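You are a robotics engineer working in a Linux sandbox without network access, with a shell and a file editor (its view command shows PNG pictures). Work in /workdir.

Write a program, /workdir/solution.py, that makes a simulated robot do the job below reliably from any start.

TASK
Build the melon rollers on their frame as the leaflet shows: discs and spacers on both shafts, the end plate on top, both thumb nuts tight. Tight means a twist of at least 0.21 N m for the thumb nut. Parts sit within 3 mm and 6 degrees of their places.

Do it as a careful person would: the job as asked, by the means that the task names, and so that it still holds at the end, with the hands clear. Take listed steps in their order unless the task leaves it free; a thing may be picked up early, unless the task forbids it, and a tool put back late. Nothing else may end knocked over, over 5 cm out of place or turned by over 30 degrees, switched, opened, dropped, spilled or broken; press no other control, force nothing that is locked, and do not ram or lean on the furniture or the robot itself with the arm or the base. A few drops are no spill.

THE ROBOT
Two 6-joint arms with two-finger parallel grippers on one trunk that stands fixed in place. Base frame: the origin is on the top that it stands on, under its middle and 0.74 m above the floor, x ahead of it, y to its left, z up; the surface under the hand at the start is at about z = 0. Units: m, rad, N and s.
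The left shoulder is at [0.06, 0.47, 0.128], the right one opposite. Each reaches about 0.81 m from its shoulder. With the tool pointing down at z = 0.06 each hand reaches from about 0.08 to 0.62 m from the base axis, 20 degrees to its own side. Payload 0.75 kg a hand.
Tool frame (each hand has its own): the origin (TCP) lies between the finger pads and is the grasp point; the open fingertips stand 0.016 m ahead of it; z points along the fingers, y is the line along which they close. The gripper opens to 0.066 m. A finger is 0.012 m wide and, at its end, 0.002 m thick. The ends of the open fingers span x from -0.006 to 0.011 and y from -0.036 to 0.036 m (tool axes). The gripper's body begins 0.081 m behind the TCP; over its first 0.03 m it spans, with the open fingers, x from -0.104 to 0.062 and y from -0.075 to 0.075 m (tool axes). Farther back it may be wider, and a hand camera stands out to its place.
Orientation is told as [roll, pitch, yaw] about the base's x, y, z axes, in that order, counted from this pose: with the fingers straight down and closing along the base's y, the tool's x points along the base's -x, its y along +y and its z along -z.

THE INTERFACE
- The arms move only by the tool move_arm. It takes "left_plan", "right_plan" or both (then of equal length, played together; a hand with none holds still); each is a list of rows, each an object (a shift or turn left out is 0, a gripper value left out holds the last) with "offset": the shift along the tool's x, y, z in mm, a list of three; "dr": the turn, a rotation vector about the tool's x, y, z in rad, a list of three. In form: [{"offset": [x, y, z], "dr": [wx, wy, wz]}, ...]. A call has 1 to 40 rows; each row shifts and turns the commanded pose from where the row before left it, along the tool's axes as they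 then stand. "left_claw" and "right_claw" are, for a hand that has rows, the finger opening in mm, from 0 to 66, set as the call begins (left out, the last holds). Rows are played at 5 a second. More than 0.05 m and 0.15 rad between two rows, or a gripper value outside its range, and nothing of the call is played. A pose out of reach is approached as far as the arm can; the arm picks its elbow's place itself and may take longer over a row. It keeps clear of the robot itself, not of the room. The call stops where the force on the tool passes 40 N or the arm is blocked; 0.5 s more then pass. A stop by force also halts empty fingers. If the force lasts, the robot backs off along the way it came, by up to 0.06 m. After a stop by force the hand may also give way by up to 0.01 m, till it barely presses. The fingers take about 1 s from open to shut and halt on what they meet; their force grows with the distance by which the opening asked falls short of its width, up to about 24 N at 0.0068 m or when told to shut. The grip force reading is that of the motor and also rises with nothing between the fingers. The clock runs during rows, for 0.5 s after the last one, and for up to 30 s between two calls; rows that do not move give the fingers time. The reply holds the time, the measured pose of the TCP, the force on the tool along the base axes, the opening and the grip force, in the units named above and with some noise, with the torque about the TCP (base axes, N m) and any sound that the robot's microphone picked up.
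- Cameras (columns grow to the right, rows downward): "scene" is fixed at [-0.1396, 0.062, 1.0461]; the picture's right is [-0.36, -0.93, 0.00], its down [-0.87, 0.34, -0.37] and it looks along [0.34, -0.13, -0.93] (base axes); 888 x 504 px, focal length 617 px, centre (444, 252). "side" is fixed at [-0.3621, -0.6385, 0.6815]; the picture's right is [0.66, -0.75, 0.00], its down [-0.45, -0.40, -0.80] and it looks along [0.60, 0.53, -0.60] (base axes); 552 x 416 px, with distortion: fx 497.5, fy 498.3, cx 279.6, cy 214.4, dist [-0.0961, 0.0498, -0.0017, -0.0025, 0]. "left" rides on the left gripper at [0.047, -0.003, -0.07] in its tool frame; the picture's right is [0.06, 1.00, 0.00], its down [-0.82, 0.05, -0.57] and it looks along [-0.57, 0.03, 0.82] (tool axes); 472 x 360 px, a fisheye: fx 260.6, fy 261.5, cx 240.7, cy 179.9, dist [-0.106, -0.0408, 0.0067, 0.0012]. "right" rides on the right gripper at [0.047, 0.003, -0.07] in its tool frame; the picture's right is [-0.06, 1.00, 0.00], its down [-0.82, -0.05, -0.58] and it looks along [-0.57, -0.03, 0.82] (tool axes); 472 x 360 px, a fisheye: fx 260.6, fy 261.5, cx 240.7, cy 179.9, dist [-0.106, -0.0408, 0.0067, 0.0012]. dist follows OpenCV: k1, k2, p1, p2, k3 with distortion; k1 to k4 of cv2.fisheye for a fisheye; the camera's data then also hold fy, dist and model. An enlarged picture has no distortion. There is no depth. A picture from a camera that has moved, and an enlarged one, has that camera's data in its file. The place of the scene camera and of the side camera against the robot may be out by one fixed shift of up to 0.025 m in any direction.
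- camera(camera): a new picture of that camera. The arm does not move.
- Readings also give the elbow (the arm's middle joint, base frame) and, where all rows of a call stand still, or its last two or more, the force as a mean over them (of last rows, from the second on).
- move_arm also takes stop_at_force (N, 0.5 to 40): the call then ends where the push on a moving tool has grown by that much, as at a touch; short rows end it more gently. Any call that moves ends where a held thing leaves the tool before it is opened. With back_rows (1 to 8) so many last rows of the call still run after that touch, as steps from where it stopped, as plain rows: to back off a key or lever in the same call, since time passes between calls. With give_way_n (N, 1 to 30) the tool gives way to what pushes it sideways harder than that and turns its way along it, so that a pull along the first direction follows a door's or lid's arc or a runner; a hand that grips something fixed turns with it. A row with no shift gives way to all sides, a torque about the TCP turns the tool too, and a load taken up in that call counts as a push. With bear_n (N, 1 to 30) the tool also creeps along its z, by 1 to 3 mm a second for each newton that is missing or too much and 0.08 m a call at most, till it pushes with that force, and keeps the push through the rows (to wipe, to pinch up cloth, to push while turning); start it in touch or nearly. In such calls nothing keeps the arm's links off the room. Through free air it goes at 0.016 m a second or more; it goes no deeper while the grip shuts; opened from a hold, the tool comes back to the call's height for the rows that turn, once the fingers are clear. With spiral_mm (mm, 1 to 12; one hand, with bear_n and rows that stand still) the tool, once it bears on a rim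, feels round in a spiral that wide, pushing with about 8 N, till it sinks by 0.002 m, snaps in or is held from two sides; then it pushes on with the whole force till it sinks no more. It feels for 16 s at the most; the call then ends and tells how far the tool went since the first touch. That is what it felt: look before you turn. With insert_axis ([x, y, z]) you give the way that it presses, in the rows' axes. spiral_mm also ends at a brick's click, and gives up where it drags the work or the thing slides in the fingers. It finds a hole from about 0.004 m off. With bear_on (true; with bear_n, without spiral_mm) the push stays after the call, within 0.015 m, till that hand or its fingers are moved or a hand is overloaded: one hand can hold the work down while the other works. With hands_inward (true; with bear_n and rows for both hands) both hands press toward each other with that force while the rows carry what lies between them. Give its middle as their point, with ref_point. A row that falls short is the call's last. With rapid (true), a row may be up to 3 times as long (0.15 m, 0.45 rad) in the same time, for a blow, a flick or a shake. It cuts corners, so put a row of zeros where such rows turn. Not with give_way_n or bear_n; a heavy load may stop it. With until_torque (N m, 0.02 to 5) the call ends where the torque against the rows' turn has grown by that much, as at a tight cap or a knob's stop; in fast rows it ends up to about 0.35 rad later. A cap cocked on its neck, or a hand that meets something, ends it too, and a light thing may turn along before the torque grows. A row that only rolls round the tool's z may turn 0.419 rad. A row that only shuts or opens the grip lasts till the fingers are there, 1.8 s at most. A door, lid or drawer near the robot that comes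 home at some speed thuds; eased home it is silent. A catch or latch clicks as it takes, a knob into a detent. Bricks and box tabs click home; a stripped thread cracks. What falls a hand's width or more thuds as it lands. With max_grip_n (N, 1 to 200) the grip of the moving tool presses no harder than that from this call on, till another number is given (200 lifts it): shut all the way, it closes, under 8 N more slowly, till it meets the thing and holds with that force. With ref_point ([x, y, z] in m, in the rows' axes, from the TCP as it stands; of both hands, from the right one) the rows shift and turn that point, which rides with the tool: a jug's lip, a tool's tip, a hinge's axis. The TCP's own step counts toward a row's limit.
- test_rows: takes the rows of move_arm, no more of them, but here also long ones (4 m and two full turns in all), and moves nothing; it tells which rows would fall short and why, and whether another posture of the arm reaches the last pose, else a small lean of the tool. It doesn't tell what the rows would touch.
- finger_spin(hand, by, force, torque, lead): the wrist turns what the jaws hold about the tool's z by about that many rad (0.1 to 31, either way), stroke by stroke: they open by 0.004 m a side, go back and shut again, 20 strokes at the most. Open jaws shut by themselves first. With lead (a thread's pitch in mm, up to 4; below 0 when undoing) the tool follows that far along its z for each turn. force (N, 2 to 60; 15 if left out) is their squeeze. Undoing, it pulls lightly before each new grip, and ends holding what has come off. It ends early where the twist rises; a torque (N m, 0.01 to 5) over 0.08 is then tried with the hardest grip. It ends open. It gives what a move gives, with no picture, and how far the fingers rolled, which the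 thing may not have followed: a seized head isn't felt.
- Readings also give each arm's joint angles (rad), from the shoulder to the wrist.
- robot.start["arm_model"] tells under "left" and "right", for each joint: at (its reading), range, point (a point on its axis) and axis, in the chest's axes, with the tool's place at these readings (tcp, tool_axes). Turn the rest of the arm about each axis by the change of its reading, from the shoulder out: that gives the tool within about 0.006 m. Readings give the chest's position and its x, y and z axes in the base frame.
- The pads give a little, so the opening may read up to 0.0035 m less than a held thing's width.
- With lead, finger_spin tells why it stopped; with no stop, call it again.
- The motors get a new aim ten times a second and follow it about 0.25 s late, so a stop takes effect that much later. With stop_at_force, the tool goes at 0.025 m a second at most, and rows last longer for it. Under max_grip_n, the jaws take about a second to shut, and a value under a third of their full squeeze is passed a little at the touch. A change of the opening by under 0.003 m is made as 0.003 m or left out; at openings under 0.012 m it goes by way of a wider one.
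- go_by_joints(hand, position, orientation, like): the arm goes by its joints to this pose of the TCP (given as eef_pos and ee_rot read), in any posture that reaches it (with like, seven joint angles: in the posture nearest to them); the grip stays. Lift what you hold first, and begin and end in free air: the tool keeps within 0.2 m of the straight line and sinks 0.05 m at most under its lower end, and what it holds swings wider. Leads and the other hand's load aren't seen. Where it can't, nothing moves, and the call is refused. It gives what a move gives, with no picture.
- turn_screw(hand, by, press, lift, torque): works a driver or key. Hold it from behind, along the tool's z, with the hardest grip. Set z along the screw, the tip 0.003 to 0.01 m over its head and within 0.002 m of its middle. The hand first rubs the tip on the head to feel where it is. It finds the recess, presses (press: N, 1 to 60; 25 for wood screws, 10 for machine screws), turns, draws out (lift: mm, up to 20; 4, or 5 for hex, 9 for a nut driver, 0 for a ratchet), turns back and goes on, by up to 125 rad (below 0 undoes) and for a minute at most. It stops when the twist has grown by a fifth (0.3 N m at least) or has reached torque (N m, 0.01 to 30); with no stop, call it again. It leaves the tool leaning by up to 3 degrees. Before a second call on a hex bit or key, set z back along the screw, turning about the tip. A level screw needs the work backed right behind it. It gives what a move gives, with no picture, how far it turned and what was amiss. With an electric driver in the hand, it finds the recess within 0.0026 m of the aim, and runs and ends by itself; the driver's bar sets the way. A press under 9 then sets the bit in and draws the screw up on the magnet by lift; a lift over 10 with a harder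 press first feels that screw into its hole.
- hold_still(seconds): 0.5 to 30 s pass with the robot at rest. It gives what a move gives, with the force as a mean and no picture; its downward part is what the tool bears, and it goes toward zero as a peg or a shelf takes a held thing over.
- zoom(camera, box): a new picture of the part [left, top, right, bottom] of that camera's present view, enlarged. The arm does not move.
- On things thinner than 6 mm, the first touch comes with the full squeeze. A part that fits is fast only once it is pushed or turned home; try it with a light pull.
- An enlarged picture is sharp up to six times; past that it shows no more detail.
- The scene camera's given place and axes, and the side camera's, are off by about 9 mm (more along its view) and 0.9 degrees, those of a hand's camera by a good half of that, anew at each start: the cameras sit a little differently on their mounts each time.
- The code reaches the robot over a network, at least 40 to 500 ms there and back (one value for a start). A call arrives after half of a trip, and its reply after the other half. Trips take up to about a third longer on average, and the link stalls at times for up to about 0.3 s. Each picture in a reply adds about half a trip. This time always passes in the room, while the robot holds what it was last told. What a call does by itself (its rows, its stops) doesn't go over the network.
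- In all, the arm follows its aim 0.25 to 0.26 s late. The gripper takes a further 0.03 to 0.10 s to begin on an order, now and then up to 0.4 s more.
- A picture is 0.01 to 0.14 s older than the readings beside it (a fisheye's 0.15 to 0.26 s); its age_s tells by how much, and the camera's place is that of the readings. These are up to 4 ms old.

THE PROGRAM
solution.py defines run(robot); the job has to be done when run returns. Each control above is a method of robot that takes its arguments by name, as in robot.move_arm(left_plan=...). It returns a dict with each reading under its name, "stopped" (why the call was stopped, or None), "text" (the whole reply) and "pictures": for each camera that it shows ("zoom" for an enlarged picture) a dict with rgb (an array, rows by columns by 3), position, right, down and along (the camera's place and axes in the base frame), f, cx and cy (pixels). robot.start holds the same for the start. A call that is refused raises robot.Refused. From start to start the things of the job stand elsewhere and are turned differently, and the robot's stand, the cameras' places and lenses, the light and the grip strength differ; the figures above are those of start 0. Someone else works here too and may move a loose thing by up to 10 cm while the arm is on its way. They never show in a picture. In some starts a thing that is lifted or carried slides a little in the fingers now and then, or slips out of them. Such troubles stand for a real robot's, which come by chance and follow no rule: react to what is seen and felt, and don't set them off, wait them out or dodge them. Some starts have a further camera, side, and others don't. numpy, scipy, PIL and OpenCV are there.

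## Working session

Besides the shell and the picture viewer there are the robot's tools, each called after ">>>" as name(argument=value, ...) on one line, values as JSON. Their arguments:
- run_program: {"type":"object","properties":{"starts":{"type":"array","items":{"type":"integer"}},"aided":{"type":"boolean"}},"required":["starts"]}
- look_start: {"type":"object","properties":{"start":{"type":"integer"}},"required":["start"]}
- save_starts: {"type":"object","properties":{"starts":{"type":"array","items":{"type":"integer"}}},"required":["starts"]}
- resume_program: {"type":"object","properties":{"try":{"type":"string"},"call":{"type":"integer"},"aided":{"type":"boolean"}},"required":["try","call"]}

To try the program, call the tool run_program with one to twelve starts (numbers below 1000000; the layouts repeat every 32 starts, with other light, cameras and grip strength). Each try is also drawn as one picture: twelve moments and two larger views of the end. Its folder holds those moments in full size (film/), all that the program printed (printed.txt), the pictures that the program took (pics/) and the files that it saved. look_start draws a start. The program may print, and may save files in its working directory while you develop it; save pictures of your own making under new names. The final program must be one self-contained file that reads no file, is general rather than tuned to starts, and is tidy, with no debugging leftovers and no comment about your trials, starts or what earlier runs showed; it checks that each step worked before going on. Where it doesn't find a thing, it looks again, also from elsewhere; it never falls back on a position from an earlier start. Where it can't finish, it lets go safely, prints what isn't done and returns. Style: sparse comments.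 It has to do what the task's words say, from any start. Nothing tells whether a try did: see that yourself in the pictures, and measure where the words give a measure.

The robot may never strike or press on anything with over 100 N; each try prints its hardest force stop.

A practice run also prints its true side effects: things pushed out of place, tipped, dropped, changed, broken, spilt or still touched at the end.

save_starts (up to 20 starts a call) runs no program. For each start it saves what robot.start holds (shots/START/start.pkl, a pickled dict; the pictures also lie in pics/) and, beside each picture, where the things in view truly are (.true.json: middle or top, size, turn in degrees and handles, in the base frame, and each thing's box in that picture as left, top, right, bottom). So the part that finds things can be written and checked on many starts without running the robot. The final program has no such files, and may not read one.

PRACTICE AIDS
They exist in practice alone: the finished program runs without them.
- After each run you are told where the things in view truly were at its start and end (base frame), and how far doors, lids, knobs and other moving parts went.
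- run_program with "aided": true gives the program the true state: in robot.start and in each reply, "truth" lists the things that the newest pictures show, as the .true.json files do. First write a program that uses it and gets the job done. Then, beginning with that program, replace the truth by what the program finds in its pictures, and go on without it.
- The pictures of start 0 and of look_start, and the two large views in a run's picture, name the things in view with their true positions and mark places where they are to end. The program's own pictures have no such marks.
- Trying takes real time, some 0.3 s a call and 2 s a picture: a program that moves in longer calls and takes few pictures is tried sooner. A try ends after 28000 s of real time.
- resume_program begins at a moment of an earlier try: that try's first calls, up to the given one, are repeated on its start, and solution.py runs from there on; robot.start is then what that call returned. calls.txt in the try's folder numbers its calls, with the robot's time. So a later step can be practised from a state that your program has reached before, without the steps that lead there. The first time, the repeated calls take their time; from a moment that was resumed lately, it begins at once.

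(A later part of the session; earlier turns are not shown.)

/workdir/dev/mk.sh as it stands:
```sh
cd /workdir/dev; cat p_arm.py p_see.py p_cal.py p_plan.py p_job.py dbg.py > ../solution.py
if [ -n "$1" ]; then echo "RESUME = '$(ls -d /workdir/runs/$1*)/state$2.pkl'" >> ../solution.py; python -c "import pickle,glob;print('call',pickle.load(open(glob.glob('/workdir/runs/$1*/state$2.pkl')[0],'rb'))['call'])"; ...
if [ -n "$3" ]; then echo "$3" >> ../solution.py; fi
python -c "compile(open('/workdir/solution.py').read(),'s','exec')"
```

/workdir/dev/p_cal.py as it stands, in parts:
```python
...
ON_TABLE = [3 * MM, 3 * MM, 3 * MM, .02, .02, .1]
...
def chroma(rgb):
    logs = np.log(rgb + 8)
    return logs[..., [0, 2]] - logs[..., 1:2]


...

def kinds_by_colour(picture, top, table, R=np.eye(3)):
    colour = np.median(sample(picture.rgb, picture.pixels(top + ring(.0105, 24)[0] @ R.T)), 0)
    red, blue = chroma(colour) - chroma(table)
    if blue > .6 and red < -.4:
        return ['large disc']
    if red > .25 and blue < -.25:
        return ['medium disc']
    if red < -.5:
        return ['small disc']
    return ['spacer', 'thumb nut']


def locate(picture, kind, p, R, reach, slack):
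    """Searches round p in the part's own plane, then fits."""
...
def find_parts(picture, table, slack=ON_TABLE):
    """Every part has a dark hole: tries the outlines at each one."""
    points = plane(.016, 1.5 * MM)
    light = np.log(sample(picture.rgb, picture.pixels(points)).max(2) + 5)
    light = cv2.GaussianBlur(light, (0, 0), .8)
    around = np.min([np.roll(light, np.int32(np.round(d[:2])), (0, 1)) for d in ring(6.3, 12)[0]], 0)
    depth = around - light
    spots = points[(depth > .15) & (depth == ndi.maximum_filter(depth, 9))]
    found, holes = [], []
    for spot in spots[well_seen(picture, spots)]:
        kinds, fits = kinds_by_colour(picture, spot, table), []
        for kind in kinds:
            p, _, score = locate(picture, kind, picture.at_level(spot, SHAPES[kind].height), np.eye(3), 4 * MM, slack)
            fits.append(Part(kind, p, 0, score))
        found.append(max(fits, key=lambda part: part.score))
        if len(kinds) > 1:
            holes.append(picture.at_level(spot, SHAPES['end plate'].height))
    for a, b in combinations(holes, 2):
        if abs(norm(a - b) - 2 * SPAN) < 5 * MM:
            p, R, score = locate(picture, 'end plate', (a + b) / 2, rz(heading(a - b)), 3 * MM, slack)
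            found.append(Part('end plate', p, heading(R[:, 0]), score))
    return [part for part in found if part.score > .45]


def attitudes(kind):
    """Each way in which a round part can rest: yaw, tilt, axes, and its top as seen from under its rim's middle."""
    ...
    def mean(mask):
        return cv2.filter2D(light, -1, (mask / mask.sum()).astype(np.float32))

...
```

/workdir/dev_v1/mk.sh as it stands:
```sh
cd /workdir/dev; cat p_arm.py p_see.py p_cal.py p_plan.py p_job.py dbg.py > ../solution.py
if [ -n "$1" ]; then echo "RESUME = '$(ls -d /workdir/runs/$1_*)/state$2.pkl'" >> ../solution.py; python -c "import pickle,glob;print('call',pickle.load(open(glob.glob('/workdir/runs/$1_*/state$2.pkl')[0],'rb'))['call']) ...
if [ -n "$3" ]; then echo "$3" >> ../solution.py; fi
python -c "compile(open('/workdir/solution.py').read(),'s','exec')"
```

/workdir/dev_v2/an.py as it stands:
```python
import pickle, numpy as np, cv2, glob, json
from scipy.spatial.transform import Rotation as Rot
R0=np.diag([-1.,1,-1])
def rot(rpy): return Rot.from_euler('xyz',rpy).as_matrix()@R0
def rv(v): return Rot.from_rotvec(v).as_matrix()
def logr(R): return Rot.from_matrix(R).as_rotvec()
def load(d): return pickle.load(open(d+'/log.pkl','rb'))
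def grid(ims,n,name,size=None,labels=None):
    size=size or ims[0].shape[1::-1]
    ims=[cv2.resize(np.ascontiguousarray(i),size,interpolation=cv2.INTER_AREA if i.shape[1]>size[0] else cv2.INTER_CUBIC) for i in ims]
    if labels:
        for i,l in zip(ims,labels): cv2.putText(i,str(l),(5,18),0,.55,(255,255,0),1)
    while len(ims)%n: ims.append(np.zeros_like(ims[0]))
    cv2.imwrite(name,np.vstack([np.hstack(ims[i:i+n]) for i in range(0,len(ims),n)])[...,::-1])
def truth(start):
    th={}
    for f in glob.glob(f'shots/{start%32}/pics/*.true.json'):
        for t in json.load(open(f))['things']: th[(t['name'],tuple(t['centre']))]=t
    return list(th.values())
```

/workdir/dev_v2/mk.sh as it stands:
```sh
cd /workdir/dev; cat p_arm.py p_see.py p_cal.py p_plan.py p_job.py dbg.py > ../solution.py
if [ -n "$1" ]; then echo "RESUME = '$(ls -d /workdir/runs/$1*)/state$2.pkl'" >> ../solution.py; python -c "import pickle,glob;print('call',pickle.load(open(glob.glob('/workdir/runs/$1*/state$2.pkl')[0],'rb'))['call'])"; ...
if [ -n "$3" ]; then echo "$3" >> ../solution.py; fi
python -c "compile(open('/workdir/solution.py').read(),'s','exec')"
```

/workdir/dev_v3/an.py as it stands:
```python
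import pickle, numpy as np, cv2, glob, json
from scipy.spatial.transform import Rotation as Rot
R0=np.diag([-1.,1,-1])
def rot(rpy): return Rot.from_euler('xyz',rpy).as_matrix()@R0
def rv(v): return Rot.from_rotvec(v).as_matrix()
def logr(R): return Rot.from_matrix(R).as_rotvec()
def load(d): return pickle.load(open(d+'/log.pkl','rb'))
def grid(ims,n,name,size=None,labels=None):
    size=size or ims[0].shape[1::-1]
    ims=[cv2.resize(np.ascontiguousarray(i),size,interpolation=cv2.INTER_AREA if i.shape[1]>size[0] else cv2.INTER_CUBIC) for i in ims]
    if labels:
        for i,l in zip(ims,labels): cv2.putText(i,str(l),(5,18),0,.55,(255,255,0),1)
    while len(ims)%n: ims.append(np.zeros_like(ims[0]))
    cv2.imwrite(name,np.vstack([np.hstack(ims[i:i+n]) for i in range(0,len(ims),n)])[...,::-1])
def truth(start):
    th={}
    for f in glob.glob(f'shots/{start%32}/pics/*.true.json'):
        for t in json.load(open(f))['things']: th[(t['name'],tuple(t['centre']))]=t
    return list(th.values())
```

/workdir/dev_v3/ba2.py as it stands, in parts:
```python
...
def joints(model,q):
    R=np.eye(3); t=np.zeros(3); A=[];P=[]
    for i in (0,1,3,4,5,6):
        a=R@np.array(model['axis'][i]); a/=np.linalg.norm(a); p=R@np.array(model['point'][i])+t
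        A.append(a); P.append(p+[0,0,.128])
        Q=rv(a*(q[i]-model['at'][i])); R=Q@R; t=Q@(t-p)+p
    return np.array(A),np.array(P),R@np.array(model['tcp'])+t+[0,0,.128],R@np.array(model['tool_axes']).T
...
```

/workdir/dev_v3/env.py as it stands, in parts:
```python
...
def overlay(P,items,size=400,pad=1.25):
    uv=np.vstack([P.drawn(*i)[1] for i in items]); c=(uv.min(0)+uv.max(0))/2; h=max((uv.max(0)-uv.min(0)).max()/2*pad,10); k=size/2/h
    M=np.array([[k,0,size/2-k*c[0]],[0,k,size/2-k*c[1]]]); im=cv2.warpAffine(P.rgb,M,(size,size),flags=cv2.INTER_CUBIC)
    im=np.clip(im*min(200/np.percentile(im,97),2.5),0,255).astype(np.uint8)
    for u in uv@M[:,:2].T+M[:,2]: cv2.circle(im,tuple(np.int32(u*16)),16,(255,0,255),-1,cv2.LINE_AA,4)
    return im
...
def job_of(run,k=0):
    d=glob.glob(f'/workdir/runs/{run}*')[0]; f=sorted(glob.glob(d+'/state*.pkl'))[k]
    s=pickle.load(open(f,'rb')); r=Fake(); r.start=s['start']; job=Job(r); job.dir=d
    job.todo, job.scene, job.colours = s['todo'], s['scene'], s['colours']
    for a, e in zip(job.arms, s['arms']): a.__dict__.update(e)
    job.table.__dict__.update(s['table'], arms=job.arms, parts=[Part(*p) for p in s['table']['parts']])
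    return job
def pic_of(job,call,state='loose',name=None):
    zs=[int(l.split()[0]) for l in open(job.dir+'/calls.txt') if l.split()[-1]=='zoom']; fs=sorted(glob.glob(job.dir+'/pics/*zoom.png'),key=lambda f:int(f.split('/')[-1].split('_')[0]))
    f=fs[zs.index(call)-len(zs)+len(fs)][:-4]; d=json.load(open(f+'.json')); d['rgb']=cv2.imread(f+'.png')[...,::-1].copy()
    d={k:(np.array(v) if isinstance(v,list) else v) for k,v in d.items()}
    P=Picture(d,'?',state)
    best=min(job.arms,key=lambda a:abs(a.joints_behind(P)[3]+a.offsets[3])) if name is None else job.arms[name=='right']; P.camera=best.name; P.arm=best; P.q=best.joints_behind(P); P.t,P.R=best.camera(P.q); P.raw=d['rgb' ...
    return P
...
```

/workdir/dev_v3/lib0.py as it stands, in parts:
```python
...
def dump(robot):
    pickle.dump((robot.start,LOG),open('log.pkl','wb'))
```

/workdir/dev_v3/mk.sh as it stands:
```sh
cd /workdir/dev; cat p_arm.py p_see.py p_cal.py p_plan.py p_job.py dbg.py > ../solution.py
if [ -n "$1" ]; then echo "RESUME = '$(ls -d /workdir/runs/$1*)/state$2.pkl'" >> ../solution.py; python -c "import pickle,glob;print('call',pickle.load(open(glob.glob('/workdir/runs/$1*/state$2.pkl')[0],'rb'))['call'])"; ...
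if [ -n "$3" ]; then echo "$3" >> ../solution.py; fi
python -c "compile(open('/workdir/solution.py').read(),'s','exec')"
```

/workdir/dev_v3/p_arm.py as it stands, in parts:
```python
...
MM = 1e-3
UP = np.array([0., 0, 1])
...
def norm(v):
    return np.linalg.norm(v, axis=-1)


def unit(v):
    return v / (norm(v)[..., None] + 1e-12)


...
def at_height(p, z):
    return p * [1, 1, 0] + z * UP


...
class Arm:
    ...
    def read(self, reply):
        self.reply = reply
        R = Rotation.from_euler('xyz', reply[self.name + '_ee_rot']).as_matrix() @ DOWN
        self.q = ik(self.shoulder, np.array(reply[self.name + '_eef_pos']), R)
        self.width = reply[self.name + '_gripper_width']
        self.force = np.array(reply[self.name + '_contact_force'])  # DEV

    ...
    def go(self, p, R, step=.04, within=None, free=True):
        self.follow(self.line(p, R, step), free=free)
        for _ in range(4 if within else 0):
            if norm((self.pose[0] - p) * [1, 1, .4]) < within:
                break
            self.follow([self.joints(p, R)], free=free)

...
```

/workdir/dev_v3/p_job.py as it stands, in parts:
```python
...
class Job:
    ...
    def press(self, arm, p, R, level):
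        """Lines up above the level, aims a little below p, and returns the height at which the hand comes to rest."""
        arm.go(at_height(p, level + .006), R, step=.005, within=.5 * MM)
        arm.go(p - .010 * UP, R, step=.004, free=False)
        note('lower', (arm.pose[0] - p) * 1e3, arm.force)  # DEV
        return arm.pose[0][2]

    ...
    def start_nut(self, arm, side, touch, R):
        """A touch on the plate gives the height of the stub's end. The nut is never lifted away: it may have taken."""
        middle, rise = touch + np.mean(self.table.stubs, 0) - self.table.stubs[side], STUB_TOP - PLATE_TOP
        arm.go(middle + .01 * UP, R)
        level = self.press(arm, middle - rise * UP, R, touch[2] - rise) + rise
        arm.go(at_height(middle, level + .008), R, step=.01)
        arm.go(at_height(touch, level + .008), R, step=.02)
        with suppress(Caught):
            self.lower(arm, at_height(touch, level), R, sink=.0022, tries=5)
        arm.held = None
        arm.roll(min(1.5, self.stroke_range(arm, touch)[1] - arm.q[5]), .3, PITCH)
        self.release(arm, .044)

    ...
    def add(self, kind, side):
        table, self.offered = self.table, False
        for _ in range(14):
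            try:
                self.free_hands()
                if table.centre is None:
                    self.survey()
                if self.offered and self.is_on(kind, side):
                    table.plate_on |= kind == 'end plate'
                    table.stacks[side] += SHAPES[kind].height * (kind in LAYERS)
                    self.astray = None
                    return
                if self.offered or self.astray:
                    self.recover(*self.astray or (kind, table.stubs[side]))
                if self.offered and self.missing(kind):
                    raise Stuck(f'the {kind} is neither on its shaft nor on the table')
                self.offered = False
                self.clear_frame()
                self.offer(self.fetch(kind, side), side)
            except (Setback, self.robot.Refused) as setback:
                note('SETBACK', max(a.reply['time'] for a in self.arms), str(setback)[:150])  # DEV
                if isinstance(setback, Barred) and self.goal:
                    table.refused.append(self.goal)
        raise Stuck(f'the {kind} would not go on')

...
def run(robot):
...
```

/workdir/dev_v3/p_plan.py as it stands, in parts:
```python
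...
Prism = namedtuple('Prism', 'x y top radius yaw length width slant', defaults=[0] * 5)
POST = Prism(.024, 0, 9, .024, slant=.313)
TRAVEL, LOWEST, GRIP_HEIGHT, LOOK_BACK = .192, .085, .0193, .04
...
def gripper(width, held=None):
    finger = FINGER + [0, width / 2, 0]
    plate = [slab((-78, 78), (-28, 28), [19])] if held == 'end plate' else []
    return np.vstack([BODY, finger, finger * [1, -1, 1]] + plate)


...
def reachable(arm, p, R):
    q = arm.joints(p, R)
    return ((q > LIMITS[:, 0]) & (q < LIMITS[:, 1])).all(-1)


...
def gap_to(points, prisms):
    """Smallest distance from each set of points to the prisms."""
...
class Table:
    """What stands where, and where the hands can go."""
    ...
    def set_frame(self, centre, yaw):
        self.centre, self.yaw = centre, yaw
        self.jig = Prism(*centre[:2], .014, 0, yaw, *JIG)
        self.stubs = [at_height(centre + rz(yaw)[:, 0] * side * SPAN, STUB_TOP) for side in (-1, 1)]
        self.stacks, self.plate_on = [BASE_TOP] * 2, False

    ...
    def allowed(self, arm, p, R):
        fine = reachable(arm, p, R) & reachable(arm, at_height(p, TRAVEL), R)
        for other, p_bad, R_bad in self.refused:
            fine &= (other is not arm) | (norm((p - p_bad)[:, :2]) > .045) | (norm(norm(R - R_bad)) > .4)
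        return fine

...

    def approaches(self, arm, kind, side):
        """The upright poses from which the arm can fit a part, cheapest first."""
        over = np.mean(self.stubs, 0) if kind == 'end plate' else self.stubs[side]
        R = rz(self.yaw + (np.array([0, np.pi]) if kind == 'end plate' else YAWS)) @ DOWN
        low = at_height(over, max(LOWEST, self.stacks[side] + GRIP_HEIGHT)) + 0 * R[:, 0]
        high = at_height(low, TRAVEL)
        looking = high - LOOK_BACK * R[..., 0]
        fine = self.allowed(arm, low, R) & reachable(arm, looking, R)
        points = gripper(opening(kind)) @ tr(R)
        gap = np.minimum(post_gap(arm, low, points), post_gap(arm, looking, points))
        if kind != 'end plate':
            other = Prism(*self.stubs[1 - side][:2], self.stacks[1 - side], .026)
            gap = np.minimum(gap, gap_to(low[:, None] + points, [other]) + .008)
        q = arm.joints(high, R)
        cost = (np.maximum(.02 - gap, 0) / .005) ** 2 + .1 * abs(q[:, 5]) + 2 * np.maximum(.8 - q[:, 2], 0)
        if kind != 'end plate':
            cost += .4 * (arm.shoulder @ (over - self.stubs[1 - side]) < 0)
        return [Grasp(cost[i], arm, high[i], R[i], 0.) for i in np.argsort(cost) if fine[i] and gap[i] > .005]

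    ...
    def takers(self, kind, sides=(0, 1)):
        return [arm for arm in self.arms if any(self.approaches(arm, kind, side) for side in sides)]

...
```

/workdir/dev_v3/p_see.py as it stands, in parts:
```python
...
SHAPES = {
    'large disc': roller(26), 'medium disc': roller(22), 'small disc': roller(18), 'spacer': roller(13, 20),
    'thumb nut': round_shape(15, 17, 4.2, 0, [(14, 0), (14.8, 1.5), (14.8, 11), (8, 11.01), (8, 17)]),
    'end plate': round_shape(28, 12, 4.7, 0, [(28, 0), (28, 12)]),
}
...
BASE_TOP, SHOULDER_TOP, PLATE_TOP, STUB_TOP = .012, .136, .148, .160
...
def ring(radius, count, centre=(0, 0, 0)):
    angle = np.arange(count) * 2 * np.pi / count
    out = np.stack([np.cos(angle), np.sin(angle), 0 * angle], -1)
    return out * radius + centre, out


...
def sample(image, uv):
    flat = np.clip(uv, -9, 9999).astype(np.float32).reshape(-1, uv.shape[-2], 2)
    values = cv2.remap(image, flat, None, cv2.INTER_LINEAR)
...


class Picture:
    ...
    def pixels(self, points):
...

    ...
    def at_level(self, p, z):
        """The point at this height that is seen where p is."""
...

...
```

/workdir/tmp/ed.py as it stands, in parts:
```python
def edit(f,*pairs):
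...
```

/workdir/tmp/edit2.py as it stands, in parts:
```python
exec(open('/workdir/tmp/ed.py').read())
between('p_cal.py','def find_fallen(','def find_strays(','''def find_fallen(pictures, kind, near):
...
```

```bash
cd /workdir; ls runs/033_start14 | head -40 | tr '\n' ' '; sed -n 674,684p runs/033_start14/calls.txt | cut -c1-300; cat > tmp/t27.py <<'EOF'
exec(open('/workdir/dev/env.py').read())
job=job_of('033_start14',-2); t=job.table; t.jig=Prism(*t.jig); t.robot=Table(job.arms).robot
arm=job.arms[1]; print(arm.offsets, t.stubs)
ways=t.approaches(arm,'thumb nut',0)
way=min(ways,key=lambda way: way.cost+.15*abs(arm.joints(way.p,way.R)[5]+1.5))
mid=np.mean(t.stubs,0)
for p in (way.p-LOOK_BACK*way.R[:,0], way.p, at_height(mid,.19),at_height(mid,.167)):
    print(p,arm.joints(p,way.R), gap_to(p[None,None]+gripper(.03)[None]@way.R.T,[POST]))
print(way.R)
print(job.robot.start['arm_model']['right']['range'])
EOF
python tmp/t27.py
```

```text
calls.txt film film.png log.txt pics printed.txt solution.py state01.pkl state02.pkl state03.pkl state04.pkl state05.pkl state06.pkl state07.pkl state08.pkl state09.pkl state10.pkl state11.pkl state12.pkl state13.pkl state14.pkl state15.pkl state16.pkl 674 1162.9 s move_arm
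675 1164.1 s hold_still
676 1164.3 s zoom
677 1164.7 s zoom
678 1166.4 s move_arm
679 1169.0 s move_arm
680 1170.6 s move_arm
681 1172.0 s move_arm
682 1172.9 s go_by_joints
683 1174.5 s move_arm
684 1178.7 s move_arm
[ 0.02  0.   -0.01 -0.02 -0.02 -0.03] [array([0.27, 0.01, 0.16]), array([0.27, 0.1 , 0.16])]
[0.24 0.03 0.19] [ 1.21  0.69  0.64  0.02  1.84 -1.38] [0.18]
[0.27 0.01 0.19] [ 1.13  0.66  0.7   0.02  1.81 -1.45] [0.21]
[0.27 0.05 0.19] [ 1.16  0.94  0.21  0.02  2.03 -1.42] [0.22]
[0.27 0.05 0.17] [ 1.16  0.97  0.21  0.02  1.99 -1.42] [0.21]
[[ 0.87 -0.48  0.  ]
 [-0.48 -0.87  0.  ]
 [ 0.    0.   -1.  ]]
[[-3.05433, 3.05433], [-1.81514, 1.22173], [0.0, 0.0], [0.03491, 3.10669], [-3.05433, 3.05433], [-1.8326, 2.19911], [-3.05433, 3.05433]]
```

```bash
cd /workdir; grep -h " map " runs/033_*/log.txt | awk '{n=gsub(/\(/,"("); printf "%d ",n}'; echo; cat > tmp/t28.py <<'EOF'
exec(open('/workdir/dev/env.py').read())
job=job_of('033_start12',-1)
zs=[int(l.split()[0]) for l in open(job.dir+'/calls.txt') if l.split()[-1]=='zoom']
ims=[];lab=[]
for c in [z for z in zs if 913<z<=929]:
    P=pic_of(job,c,name='right')
    scene=c>925
    if scene: P.t,P.R=job.scene
    for part in find_parts(P,job.colours['scene' if scene else 'right']):
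        print(c,part.kind,part.p*1e3,round(part.score,2))
        if part.p[0]>.5: ims.append(overlay(P,[(part.kind,part.p,np.eye(3))],pad=3)); lab.append(c)
P=pic_of(job,754,'held',name='left'); ims.append(P.raw); lab.append(754)
grid(ims,4,'tmp/a.png',(400,400),lab)
EOF
python tmp/t28.py
```

```text
17 17 17 17 17 17 17 17 
918 thumb nut [436.08 -73.77  16.34] 0.71
918 spacer [560.44 -53.24  20.02] 0.57
918 spacer [ 564.37 -109.88   20.23] 0.55
918 spacer [599.63  27.67  20.23] 0.5
918 spacer [605.72  74.43  19.73] 0.52
921 thumb nut [435.82 -73.98  16.7 ] 0.67
921 spacer [555.89 -43.62  19.88] 0.5
924 thumb nut [436.19 -73.76  15.8 ] 0.72
926 thumb nut [435.97 -73.57  17.19] 0.51
928 thumb nut [436.05 -73.89  17.03] 0.64
```

View /workdir/tmp/a.png

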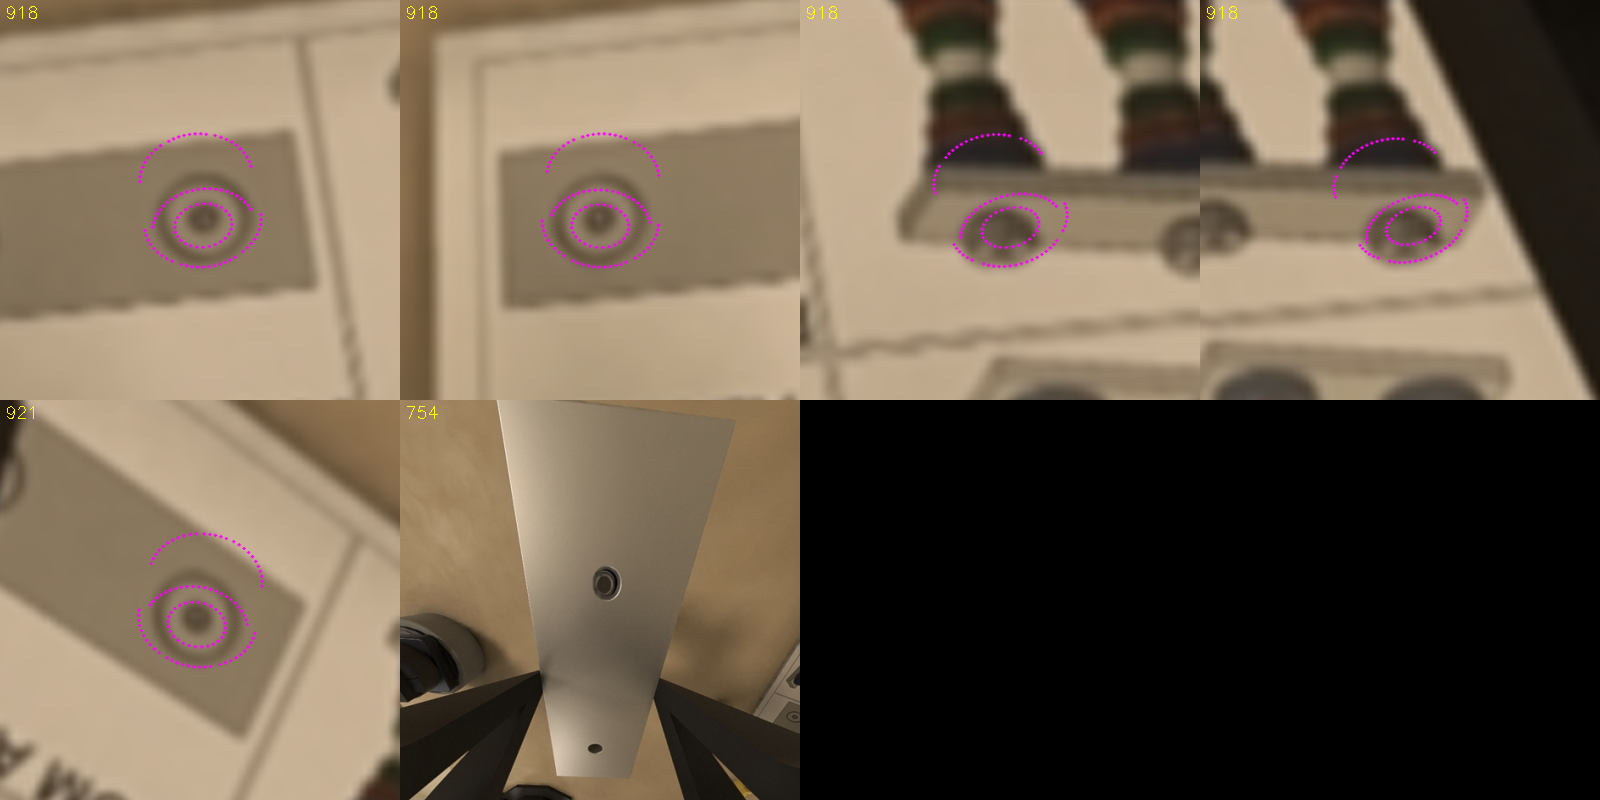

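```bash
cd /workdir; cat > tmp/t29.py <<'EOF'
exec(open('/workdir/dev/env.py').read())
from multiprocessing import Pool
def work(run):
    job=job_of(run,0); out=[]
    zs=[int(l.split()[0]) for l in open(job.dir+'/calls.txt') if l.split()[-1]=='zoom']
    known=[p for p in job.table.parts]
    for i,c in enumerate(zs):
        try: P=pic_of(job,c,name=None if i>27 else 'left' if i<16 else 'right')
        except Exception as e: continue
        if i<4: P.t,P.R=job.scene; P.camera='scene'
        elif P.told[0][2]>.6 or P.f>1500: continue
        for part in find_parts(P,job.colours[P.camera]):
            if 'disc' in part.kind or part.kind=='end plate': continue
            d=min((norm((k.p-part.p)[:2]),k.kind) for k in known)
            top=np.median(sample(P.rgb,P.pixels(part.p+ring(.0105,24)[0])),0)
            sur=np.median(sample(P.rgb,P.pixels(at_height(part.p,0)+ring(.03,24)[0])),0)
            out.append((run[4:],c,part.kind,d[1] if d[0]<.008 else None,round(part.score,2),(part.p[:2]*1e3).round().tolist(),P.camera,float(norm(chroma(sur)-chroma(job.colours[P.camera]))),float(top.max()/sur.max())))
    return out
with Pool(4) as p: R=sum(p.map(work,[f'033_start{s}' for s in (7,9,10,11,12,14,15,16)]),[])
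pickle.dump(R,open('tmp/grey.pkl','wb'))
for k in ('spacer','thumb nut'):
    for cam in (True,False):
        T=np.array([(r[4],r[7],r[8]) for r in R if r[2]==r[3]==k and (r[6]=='scene')==cam]); print(k,cam,len(T),np.percentile(T,[2,10,50,90,98],axis=0).T)
    print('wrong kind',[(r[0],r[1],r[4]) for r in R if r[2]==k and r[3] and r[3]!=k][:12])
    print('far',[(r[0][5:],r[1],r[4],r[5],round(r[7],2),round(r[8],1)) for r in R if r[2]==k and not r[3] and (r[5][0]>.48e3 or abs(r[5][1])>500 or r[5][0]<0)])
EOF
nproc; timeout 550 python tmp/t29.py
```

```text
2
spacer True 19 [[0.64 0.72 0.76 0.81 0.85]
 [0.   0.01 0.02 0.04 0.05]
 [1.26 1.28 1.33 1.37 1.53]]
spacer False 169 [[0.57 0.67 0.77 0.93 0.97]
 [0.   0.01 0.02 0.03 0.06]
 [1.17 1.24 1.29 1.36 1.62]]
wrong kind [('start11', 276, np.float64(0.51)), ('start11', 449, np.float64(0.53)), ('start16', 744, np.float64(0.57))]
far [('7', 73, np.float64(0.46), [576.0, -112.0], 0.15, 0.8), ('7', 73, np.float64(0.53), [585.0, -67.0], 0.15, 0.7), ('7', 79, np.float64(0.45), [579.0, -92.0], 0.15, 0.7), ('9', 73, np.float64(0.5), [584.0, -56.0], 0.18, 0.7), ('9', 73, np.float64(0.51), [597.0, -10.0], 0.16, 0.8), ('9', 79, np.float64(0.46), [531.0, -135.0], 0.15, 0.8), ('9', 640, np.float64(0.48), [585.0, -46.0], 0.19, 0.7), ('9', 640, np.float64(0.45), [597.0, 0.0], 0.18, 0.8), ('10', 36, np.float64(0.46), [517.0, 8.0], 0.17, 0.7), ('10', 36, np.float64(0.5), [572.0, 110.0], 0.17, 0.7), ('10', 142, np.float64(0.47), [562.0, 105.0], 0.17, 0.8), ('11', 73, np.float64(0.45), [643.0, -64.0], 0.15, 0.8), ('11', 73, np.float64(0.46), [655.0, -18.0], 0.14, 0.9), ('12', 36, np.float64(0.46), [616.0, 6.0], 0.17, 0.7), ('12', 73, np.float64(0.46), [605.0, 40.0], 0.19, 0.7), ('12', 683, np.float64(0.46), [557.0, -54.0], 0.17, 0.7), ('12',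 683, np.float64(0.49), [600.0, 70.0], 0.19, 0.7), ('12', 918, np.float64(0.57), [560.0, -53.0], 0.15, 0.8), ('12', 918, np.float64(0.55), [564.0, -110.0], 0.15, 0.7), ('12', 918, np.float64(0.5), [600.0, 28.0], 0.19, 0.7), ('12', 918, np.float64(0.52), [606.0, 74.0], 0.13, 0.9), ('12', 921, np.float64(0.5), [556.0, -44.0], 0.14, 0.8), ('15', 73, np.float64(0.48), [575.0, -107.0], 0.16, 0.5), ('15', 73, np.float64(0.54), [663.0, -99.0], 0.14, 0.8), ('15', 288, np.float64(0.47), [582.0, -146.0], 0.16, 0.7), ('16', 73, np.float64(0.49), [666.0, -62.0], 0.18, 0.8), ('16', 223, np.float64(0.47), [651.0, -42.0], 0.17, 0.7)]
thumb nut True 17 [[0.53 0.55 0.65 0.73 0.79]
 [0.01 0.01 0.02 0.04 0.04]
 [0.72 0.74 0.82 0.99 1.2 ]]
thumb nut False 254 [[0.48 0.55 0.69 0.81 0.89]
 [0.   0.   0.01 0.03 0.07]
 [0.69 0.76 0.9  1.22 1.68]]
wrong kind [('start9', 39, np.float64(0.61)), ('start9', 42, np.float64(0.69)), ('start9', 42, np.float64(0.65)), ('start11', 9, np.float64(0.55)), ('start11', 9, np.float64(0.68)), ('start11', 18, np.float64(0.65)), ('start11', 24, np.float64(0.62)), ('start11', 196, np.float64(0.63)), ('start11', 196, np.float64(0.66)), ('start12', 64, np.float64(0.52)), ('start12', 342, np.float64(0.56)), ('start14', 9, np.float64(0.65))]
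far [('9', 79, np.float64(0.47), [575.0, -76.0], 0.17, 0.6), ('10', 42, np.float64(0.45), [553.0, 81.0], 0.17, 0.7), ('10', 240, np.float64(0.47), [525.0, 9.0], 0.11, 0.9), ('12', 73, np.float64(0.51), [563.0, -46.0], 0.16, 0.7), ('12', 152, np.float64(0.5), [559.0, -40.0], 0.14, 0.8), ('12', 152, np.float64(0.53), [564.0, -98.0], 0.17, 0.6), ('14', 73, np.float64(0.46), [583.0, 14.0], 0.15, 0.6)]
```

```bash
cd /workdir; python - <<'EOF'
import pickle,collections
R=pickle.load(open('tmp/grey.pkl','rb'))
for r in R:
    if r[3] and r[2]!=r[3]: print(r)
print([ (r[0],r[1],r[2],float(r[4]),r[5],round(r[7],2)) for r in R if not r[3] and r[1]<81 and r[5][0]<480])
EOF
```

```text
('start9', 39, 'thumb nut', 'spacer', np.float64(0.61), [368.0, 453.0], 'left', 0.022846879437565804, 1.2176856994628906)
('start9', 42, 'thumb nut', 'spacer', np.float64(0.69), [167.0, 399.0], 'left', 0.03245193138718605, 1.299116849899292)
('start9', 42, 'thumb nut', 'spacer', np.float64(0.65), [366.0, 454.0], 'left', 0.013365046121180058, 1.2763926982879639)
('start11', 9, 'thumb nut', 'spacer', np.float64(0.55), [415.0, 93.0], 'left', 0.02589242346584797, 1.166407585144043)
('start11', 9, 'thumb nut', 'spacer', np.float64(0.68), [469.0, 226.0], 'left', 0.02665189653635025, 1.233006477355957)
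('start11', 18, 'thumb nut', 'spacer', np.float64(0.65), [417.0, 94.0], 'left', 0.02170410379767418, 1.2548484802246094)
('start11', 24, 'thumb nut', 'spacer', np.float64(0.62), [417.0, 92.0], 'left', 0.005588851869106293, 1.2417923212051392)
('start11', 196, 'thumb nut', 'spacer', np.float64(0.63), [418.0, 93.0], 'left', 0.009858058765530586, 1.2618595361709595)
('start11', 196, 'thumb nut', 'spacer', np.float64(0.66), [471.0, 228.0], 'left', 0.032285626977682114, 1.2149996757507324)
('start11', 276, 'spacer', 'thumb nut', np.float64(0.51), [105.0, -309.0], 'left', 0.01193366851657629, 0.7403376698493958)
('start11', 449, 'spacer', 'thumb nut', np.float64(0.53), [105.0, -309.0], 'left', 0.007878893986344337, 0.7351804375648499)
('start12', 64, 'thumb nut', 'spacer', np.float64(0.52), [292.0, 75.0], 'right', 0.005299896001815796, 1.4975943565368652)
('start12', 342, 'thumb nut', 'spacer', np.float64(0.56), [291.0, 73.0], 'right', 0.012102970853447914, 1.2823035717010498)
('start14', 9, 'thumb nut', 'spacer', np.float64(0.65), [270.0, 185.0], 'left', 0.021881412714719772, 1.1911425590515137)
('start14', 21, 'thumb nut', 'spacer', np.float64(0.62), [271.0, 184.0], 'left', 0.015475266613066196, 1.325951337814331)
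('start14', 27, 'thumb nut', 'spacer', np.float64(0.64), [271.0, 188.0], 'left', 0.03127910569310188, 1.3251338005065918)
('start14', 33, 'thumb nut', 'spacer', np.float64(0.6), [274.0, 187.0], 'left', 0.04047105461359024, 1.2933989763259888)
('start14', 39, 'thumb nut', 'spacer', np.float64(0.55), [215.0, 496.0], 'left', 0.023209530860185623, 1.3174912929534912)
('start14', 42, 'thumb nut', 'spacer', np.float64(0.48), [214.0, 496.0], 'left', 0.026454316452145576, 1.2001800537109375)
('start15', 301, 'thumb nut', 'spacer', np.float64(0.63), [264.0, 235.0], 'right', 0.014629840850830078, 1.2242945432662964)
('start15', 309, 'thumb nut', 'spacer', np.float64(0.63), [264.0, 236.0], 'right', 0.009622068144381046, 1.2249367237091064)
('start16', 9, 'thumb nut', 'spacer', np.float64(0.69), [369.0, 218.0], 'left', 0.026960764080286026, 1.203221321105957)
('start16', 83, 'thumb nut', 'spacer', np.float64(0.66), [504.0, 33.0], 'right', 0.026331130415201187, 1.2592281103134155)
('start16', 744, 'spacer', 'thumb nut', np.float64(0.57), [386.0, -296.0], 'right', 0.02311694622039795, 0.8482859134674072)
[('start10', 52, 'thumb nut', 0.54, [109.0, 2.0], 0.03), ('start15', 52, 'thumb nut', 0.52, [146.0, 77.0], 0.02)]
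```

```bash
cd /workdir; cat > tmp/t30.py <<'EOF'
exec(open('/workdir/dev/env.py').read())
R=[r for r in pickle.load(open('tmp/grey.pkl','rb')) if r[3] in ('spacer','thumb nut') and r[8]>1.08]
out=[];jobs={}
for r in R:
    job=jobs.setdefault(r[0],None) or job_of('033_'+r[0],0); jobs[r[0]]=job
    P=pic_of(job,r[1],name=r[6] if r[6]!='scene' else 'left')
    if r[6]=='scene': P.t,P.R=job.scene
    p=np.r_[np.array(r[5])*MM,SHAPES[r[2]].height]
    s=[locate(P,k,P.at_level(p,SHAPES[k].height),np.eye(3),4*MM,ON_TABLE)[2] for k in ('spacer','thumb nut')]
    out.append((r[3]=='spacer',s[0]-s[1],r[8]))
o=np.array(out)
print('spacer',np.sort(o[o[:,0]>0,1])[:30]); print('nut',np.sort(o[o[:,0]==0,1])[::-1][:30], (o[:,0]==0).sum())
EOF
timeout 550 python tmp/t30.py
```

```text
spacer [-0.15 -0.14 -0.14 -0.12 -0.09 -0.09 -0.09 -0.06 -0.05 -0.05 -0.05 -0.04 -0.04 -0.03 -0.03 -0.03 -0.03 -0.02 -0.02 -0.01  0.01  0.02  0.02  0.02  0.03  0.03  0.04  0.04  0.05  0.05]
nut [-0.02 -0.12 -0.15 -0.15 -0.17 -0.19 -0.19 -0.21 -0.23 -0.24 -0.25 -0.25 -0.25 -0.29 -0.29 -0.3  -0.31 -0.31 -0.31 -0.32 -0.32 -0.32 -0.32 -0.32 -0.35 -0.35 -0.35 -0.36 -0.36 -0.37] 51
```

```bash
cd /workdir; cat > tmp/edit3.py <<'EOF'
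exec(open('/workdir/tmp/ed.py').read())
edit('p_cal.py',
('''def kinds_by_colour(picture, top, table, R=np.eye(3)):
    colour = np.median(sample(picture.rgb, picture.pixels(top + ring(.0105, 24)[0] @ R.T)), 0)
    red, blue = chroma(colour) - chroma(table)
''','''def colour_round(picture, p, radius=.0105):
    return np.median(sample(picture.rgb, picture.pixels(ring(radius, 24, p)[0])), 0)


def kinds_by_colour(picture, top, table):
    red, blue = chroma(colour_round(picture, top)) - chroma(table)
'''),
('''        found.append(max(fits, key=lambda part: part.score))
        if len(kinds) > 1:
            holes.append(picture.at_level(spot, SHAPES['end plate'].height))
''','''        if len(kinds) > 1:
            holes.append(picture.at_level(spot, SHAPES['end plate'].height))
            # Spacers are lighter than the table; drawings on the leaflet have no table round them.
            ground = colour_round(picture, at_height(spot, 0), .03)
            bias = .1 if colour_round(picture, spot).max() > 1.1 * ground.max() else -.1
            fits = [fits[0] if fits[0].score + bias > fits[1].score else fits[1]]
            if fits[0].score < .62 and norm(chroma(ground) - chroma(table)) > .1:
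                continue
        found += fits
'''))
edit('p_plan.py',
('''        fine = self.allowed(arm, low, R) & reachable(arm, looking, R)
''','''        fine = self.allowed(arm, low, R) & reachable(arm, looking, R)
        if kind == 'thumb nut':
            fine &= reachable(arm, high + self.aside(side), R)
'''),
('''    def approaches(self, arm, kind, side):''','''    def aside(self, side):
        """The step from a stub to a free spot on the plate."""
        return .032 * unit(self.stubs[1 - side] - self.stubs[side])

    def approaches(self, arm, kind, side):'''))
edit('p_job.py',
('''        middle, rise = touch + np.mean(self.table.stubs, 0) - self.table.stubs[side], STUB_TOP - PLATE_TOP
        arm.go(middle + .01 * UP, R)
        level = self.press(arm, middle - rise * UP, R, touch[2] - rise) + rise
        arm.go(at_height(middle, level + .008), R, step=.01)
''','''        beside, rise = touch + self.table.aside(side), STUB_TOP - PLATE_TOP
        arm.go(beside + .01 * UP, R)
        level = self.press(arm, beside - rise * UP, R, touch[2] - rise) + rise
        arm.go(at_height(beside, level + .008), R, step=.01)
'''),
("        for _ in range(14):\n","        for _ in range(20):\n"))
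EOF
python tmp/edit3.py; cat > tmp/t31.py <<'EOF'
exec(open('/workdir/dev/env.py').read())
job=job_of('033_start14',-2); t=job.table; t.robot=Table(job.arms).robot
for a in job.arms: a.offsets=a.offsets*0
for x in (.225,.275,.3):
  for y in (-.05,-.025,0,.01,.025,.05,.1):
    t.set_frame(np.array([x,y,.012]),np.pi/2); t.stacks=[.134]*2; t.plate_on=True
    print(x,y,[[ (a.name[0],round(t.approaches(a,'thumb nut',s)[0].cost,1)) for a in t.takers('thumb nut',[s])] for s in (0,1)], [a.name for a in t.takers('end plate')])
EOF
python tmp/t31.py; grep -h " frame " runs/0{25,26,33}_*/log.txt | cut -c1-80 | sort | uniq | head -30
```

```text
0.225 -0.05 [[('r', np.float64(0.0))], [('l', np.float64(0.1)), ('r', np.float64(0.4))]] ['right']
0.225 -0.025 [[('r', np.float64(0.0))], [('l', np.float64(0.0)), ('r', np.float64(0.5))]] ['left', 'right']
0.225 0 [[('r', np.float64(0.0))], [('l', np.float64(0.0))]] ['left', 'right']
0.225 0.01 [[('l', np.float64(0.9)), ('r', np.float64(0.0))], [('l', np.float64(0.0))]] ['left', 'right']
0.225 0.025 [[('l', np.float64(0.5)), ('r', np.float64(0.0))], [('l', np.float64(0.0))]] ['left', 'right']
0.225 0.05 [[('l', np.float64(0.4)), ('r', np.float64(0.1))], [('l', np.float64(0.0))]] ['left']
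0.225 0.1 [[('l', np.float64(0.4))], [('l', np.float64(0.0))]] ['left']
0.275 -0.05 [[('r', np.float64(0.0))], [('r', np.float64(0.5))]] ['right']
0.275 -0.025 [[('r', np.float64(0.0))], [('l', np.float64(0.0)), ('r', np.float64(1.0))]] ['right']
0.275 0 [[('r', np.float64(0.0))], [('l', np.float64(0.0))]] ['left', 'right']
0.275 0.01 [[('r', np.float64(0.0))], [('l', np.float64(0.0))]] ['left', 'right']
0.275 0.025 [[('l', np.float64(1.0)), ('r', np.float64(0.0))], [('l', np.float64(0.0))]] ['left']
0.275 0.05 [[('l', np.float64(0.5))], [('l', np.float64(0.0))]] ['left']
0.275 0.1 [[('l', np.float64(0.4))], [('l', np.float64(0.0))]] ['left']
0.3 -0.05 [[('r', np.float64(0.0))], [('r', np.float64(0.7))]] ['right']
0.3 -0.025 [[('r', np.float64(0.0))], []] ['right']
0.3 0 [[('r', np.float64(0.0))], [('l', np.float64(0.0))]] ['left', 'right']
0.3 0.01 [[('r', np.float64(0.0))], [('l', np.float64(0.0))]] ['left', 'right']
0.3 0.025 [[], [('l', np.float64(0.0))]] ['left']
0.3 0.05 [[('l', np.float64(0.7))], [('l', np.float64(0.0))]] ['left']
0.3 0.1 [[('l', np.float64(0.4))], [('l', np.float64(0.0))]] ['left']
80 frame 0.6821243 [ 0.1 -0.1  0. ] 90.0
80 frame 0.68318766 [ 0.1 -0.1  0. ] 90.0
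80 frame 0.69892955 [0.3 0.  0. ] 90.0
80 frame 0.71296704 [ 0.2 -0.   0. ] 90.0
80 frame 0.71339417 [0.2 0.  0. ] 90.0
80 frame 0.7137028 [0.2 0.1 0. ] 90.0
80 frame 0.7162641 [0.2 0.  0. ] 90.0
80 frame 0.7322117 [ 0.2 -0.1  0. ] 90.0
80 frame 0.7350019 [0.2 0.1 0. ] 90.0
80 frame 0.73674583 [ 0.2 -0.1  0. ] 90.0
80 frame 0.73753005 [0.2 0.1 0. ] 90.0
80 frame 0.73864293 [0.2 0.1 0. ] 90.0
80 frame 0.7481967 [ 0.2 -0.   0. ] 91.0
80 frame 0.7487381 [0.3 0.  0. ] 90.0
80 frame 0.75211525 [ 0.2 -0.   0. ] 91.0
80 frame 0.75217676 [0.3 0.1 0. ] 91.0
80 frame 0.7522715 [0.3 0.  0. ] 90.0
80 frame 0.7563649 [0.3 0.  0. ] 90.0
80 frame 0.75924665 [0.3 0.  0. ] 91.0
80 frame 0.77099043 [ 0.2 -0.1  0. ] 90.0
```

```bash
cd /workdir; cat > tmp/rt.py <<'EOF'
import sys,glob
for d in sorted(sum([glob.glob(f'runs/{a}_*') for a in sys.argv[1:]],[])):
    seg=[]
    for l in list(open(d+'/log.txt'))+['0 STEP']:
        t=l.split()[1]
        if t=='STEP':
            if sum(' lower ' in x for x in seg)>5:
                print(d); print(''.join('   '+(x[:x.index(']')+1] if ' lower ' in x else '\n'+x.strip()[:90]) for x in seg))
            seg=[]
        elif t in('held','stub','lower','pick'): seg.append(l)
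EOF
python tmp/rt.py 033 | sed 's/ lower / /g; s/  */ /g'
```

```text
runs/033_start10
 
80 pick 71.0 large disc left [210.4 357. 17. ] lean 0 cost 0.0 
99 held large disc [ 0.1 0.1 -3.1] [ 0. -0.7 -0. ] 0.93 
100 stub 0 [-1. -2. -1.2] 0.92 104 [ -0.2 -0.8 -11.2] 110 [-0.4 1.4 -2. ] 116 [ 0.4 0.5 -2.1] 121 [-0.7 -0.7 -2. ] 127 [-0.2 0.4 -2.2] 133 [ 0.3 -0.6 -11.7]
runs/033_start10
 
515 pick 754.7 medium disc right [418.4 -92.3 17. ] lean 0 cost 0.2 
541 pick 817.6 medium disc left [140. -20. 17.] lean 0 cost 0.1 
558 held medium disc [ 2.9 0.3 -6.4] [0.7 0.4 0.4] 0.88 
559 stub 0 [ 0.4 0.3 -1.1] 0.95 565 [ 0.2 -0.9 -11.5] 569 [-0.7 1.2 -2.1] 575 [-1.3 1. -1.8] 578 [-0.5 0.3 -2. ] 584 [ 0.1 0.5 -1.9] 590 [-0.2 0.3 -8.7]
runs/033_start12
 
490 pick 898.5 medium disc left [ 7.1 105. 17. ] lean 0 cost 0.7 
510 held medium disc [ 1.9 0.1 -4.9] [-0.7 0.2 -0.7] 0.94 
511 stub 0 [ 0.9 0.7 -0.1] 0.97 517 [-0.3 -0.2 -6. ] 519 [ 0.4 -0.1 -8.9] 525 [-0.1 -0.3 -1. ] 530 [ 0.5 -0.5 -0.9] 536 [-0.6 0.8 -1.3] 542 [ 0.8 0.8 -1.1] 545 [ 1.1 -0.1 -1.8] 551 [ 0.1 0. -9.8]
runs/033_start12
 
557 pick 1016.2 medium disc left [ 45.7 344.4 17. ] lean -18 cost 1.5 
577 pick 1053.5 medium disc left [120. 80. 17.] lean 0 cost 0.1 
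587 pick 1066.8 medium disc left [119.7 67.2 17. ] lean 0 cost 0.1 
605 held medium disc [ 2. -0. -2.6] [ 0. -0.1 -0.5] 0.85 
606 stub 1 [ 0. 0.7 -0.1] 0.95 611 [-0.1 0.2 -9.1] 617 [ 0.2 1. -0.9] 620 [-0.3 -0.4 -1.6] 623 [ 0. 0.6 -0.8] 627 [-0. 0.3 -1.1] 629 [ 0.1 0.2 -9.8]
runs/033_start14
 
146 pick 218.6 medium disc right [ 500.3 -266. 17. ] lean 0 cost 0.0 
161 held medium disc [ 0.3 -0.1 -1.5] [ 0.3 -0.5 0.2] 0.87 
162 stub 0 [ 0.1 -0. -0.3] 0.96 166 [ 0.5 0.2 -9.7] 170 [-0.6 -0. -4.4] 176 [-0.5 -0.4 -5.4] 180 [-0.1 0.4 -1.8] 184 [ 0. -0.7 -2.6] 190 [ 0.1 0.8 -10.5]
runs/033_start16
 
416 pick 687.2 small disc right [ 483.6 -231.8 17. ] lean 0 cost 0.0 
438 pick 643.5 small disc left [140. -40. 17.] lean 0 cost 0.0 
457 held small disc [-1.5 0.2 -3.8] [-0.2 0.8 -0.2] 0.7 
458 stub 1 [ 0.6 -0.1 0.6] 0.84 462 [ -0. 0.9 -11.6] 467 [-0.1 -0.1 0.2] 471 [ 1. -0.4 0.4] 474 [ 0.3 -0.5 0.3] 480 [ 1. 0.1 -4.4] 486 [0.7 0.1 0. ] 492 [ 0.6 -0.5 0.2] 496 [-0. 0.2 0.2] 502 [-0.4 0.3 -2.7] 508 [ 0.4 -0.2 0.5] 
512 held small disc [-2. 0.3 -2.5] [-0.4 0.7 -0. ] 0.49 
513 stub 1 [-0.4 -0.1 0.5] 0.84 518 [-0.1 0.4 -7.7] 521 [0.4 0.4 1.3] 527 [0.6 1.1 1.2] 531 [-0.5 1.6 0.5] 537 [ 0.8 0.4 -9.4]
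runs/033_start7
 
190 pick 272.8 medium disc left [ 73.3 275.5 17. ] lean 0 cost 0.0 
206 held medium disc [ 1. 0.1 -2.2] [-0.6 -0. -0.5] 0.79 
207 stub 1 [-0.2 0.5 0.9] 0.95 211 [ 0.5 0.2 -11.5] 216 [0.2 1.1 0.5] 218 [ 0.1 -0.1 -2.2] 224 [-0.4 1.4 0.6] 230 [ 0.8 -1. -3.7] 236 [-1.1 -0.1 0.4] 242 [ 1.4 0.1 -9.1]
runs/033_start7
 
279 pick 419.3 small disc left [114.5 -53.1 17. ] lean 0 cost 0.3 
295 held small disc [ 1.4 0.1 -2.2] [-0. 0.1 -0.2] 0.87 
296 stub 1 [ 0. -0.1 1. ] 0.95 300 [ -0.2 0.1 -10.3] 302 [-0. 0.1 -2.8] 308 [-0.8 1.8 0.3] 314 [ 0.3 -1.2 0.6] 318 [-0.1 0.7 0.3] 320 [ 0.6 0.8 -10.3]
```

```bash
cd /workdir; bash dev/mk.sh
```

```text
(no output)
```

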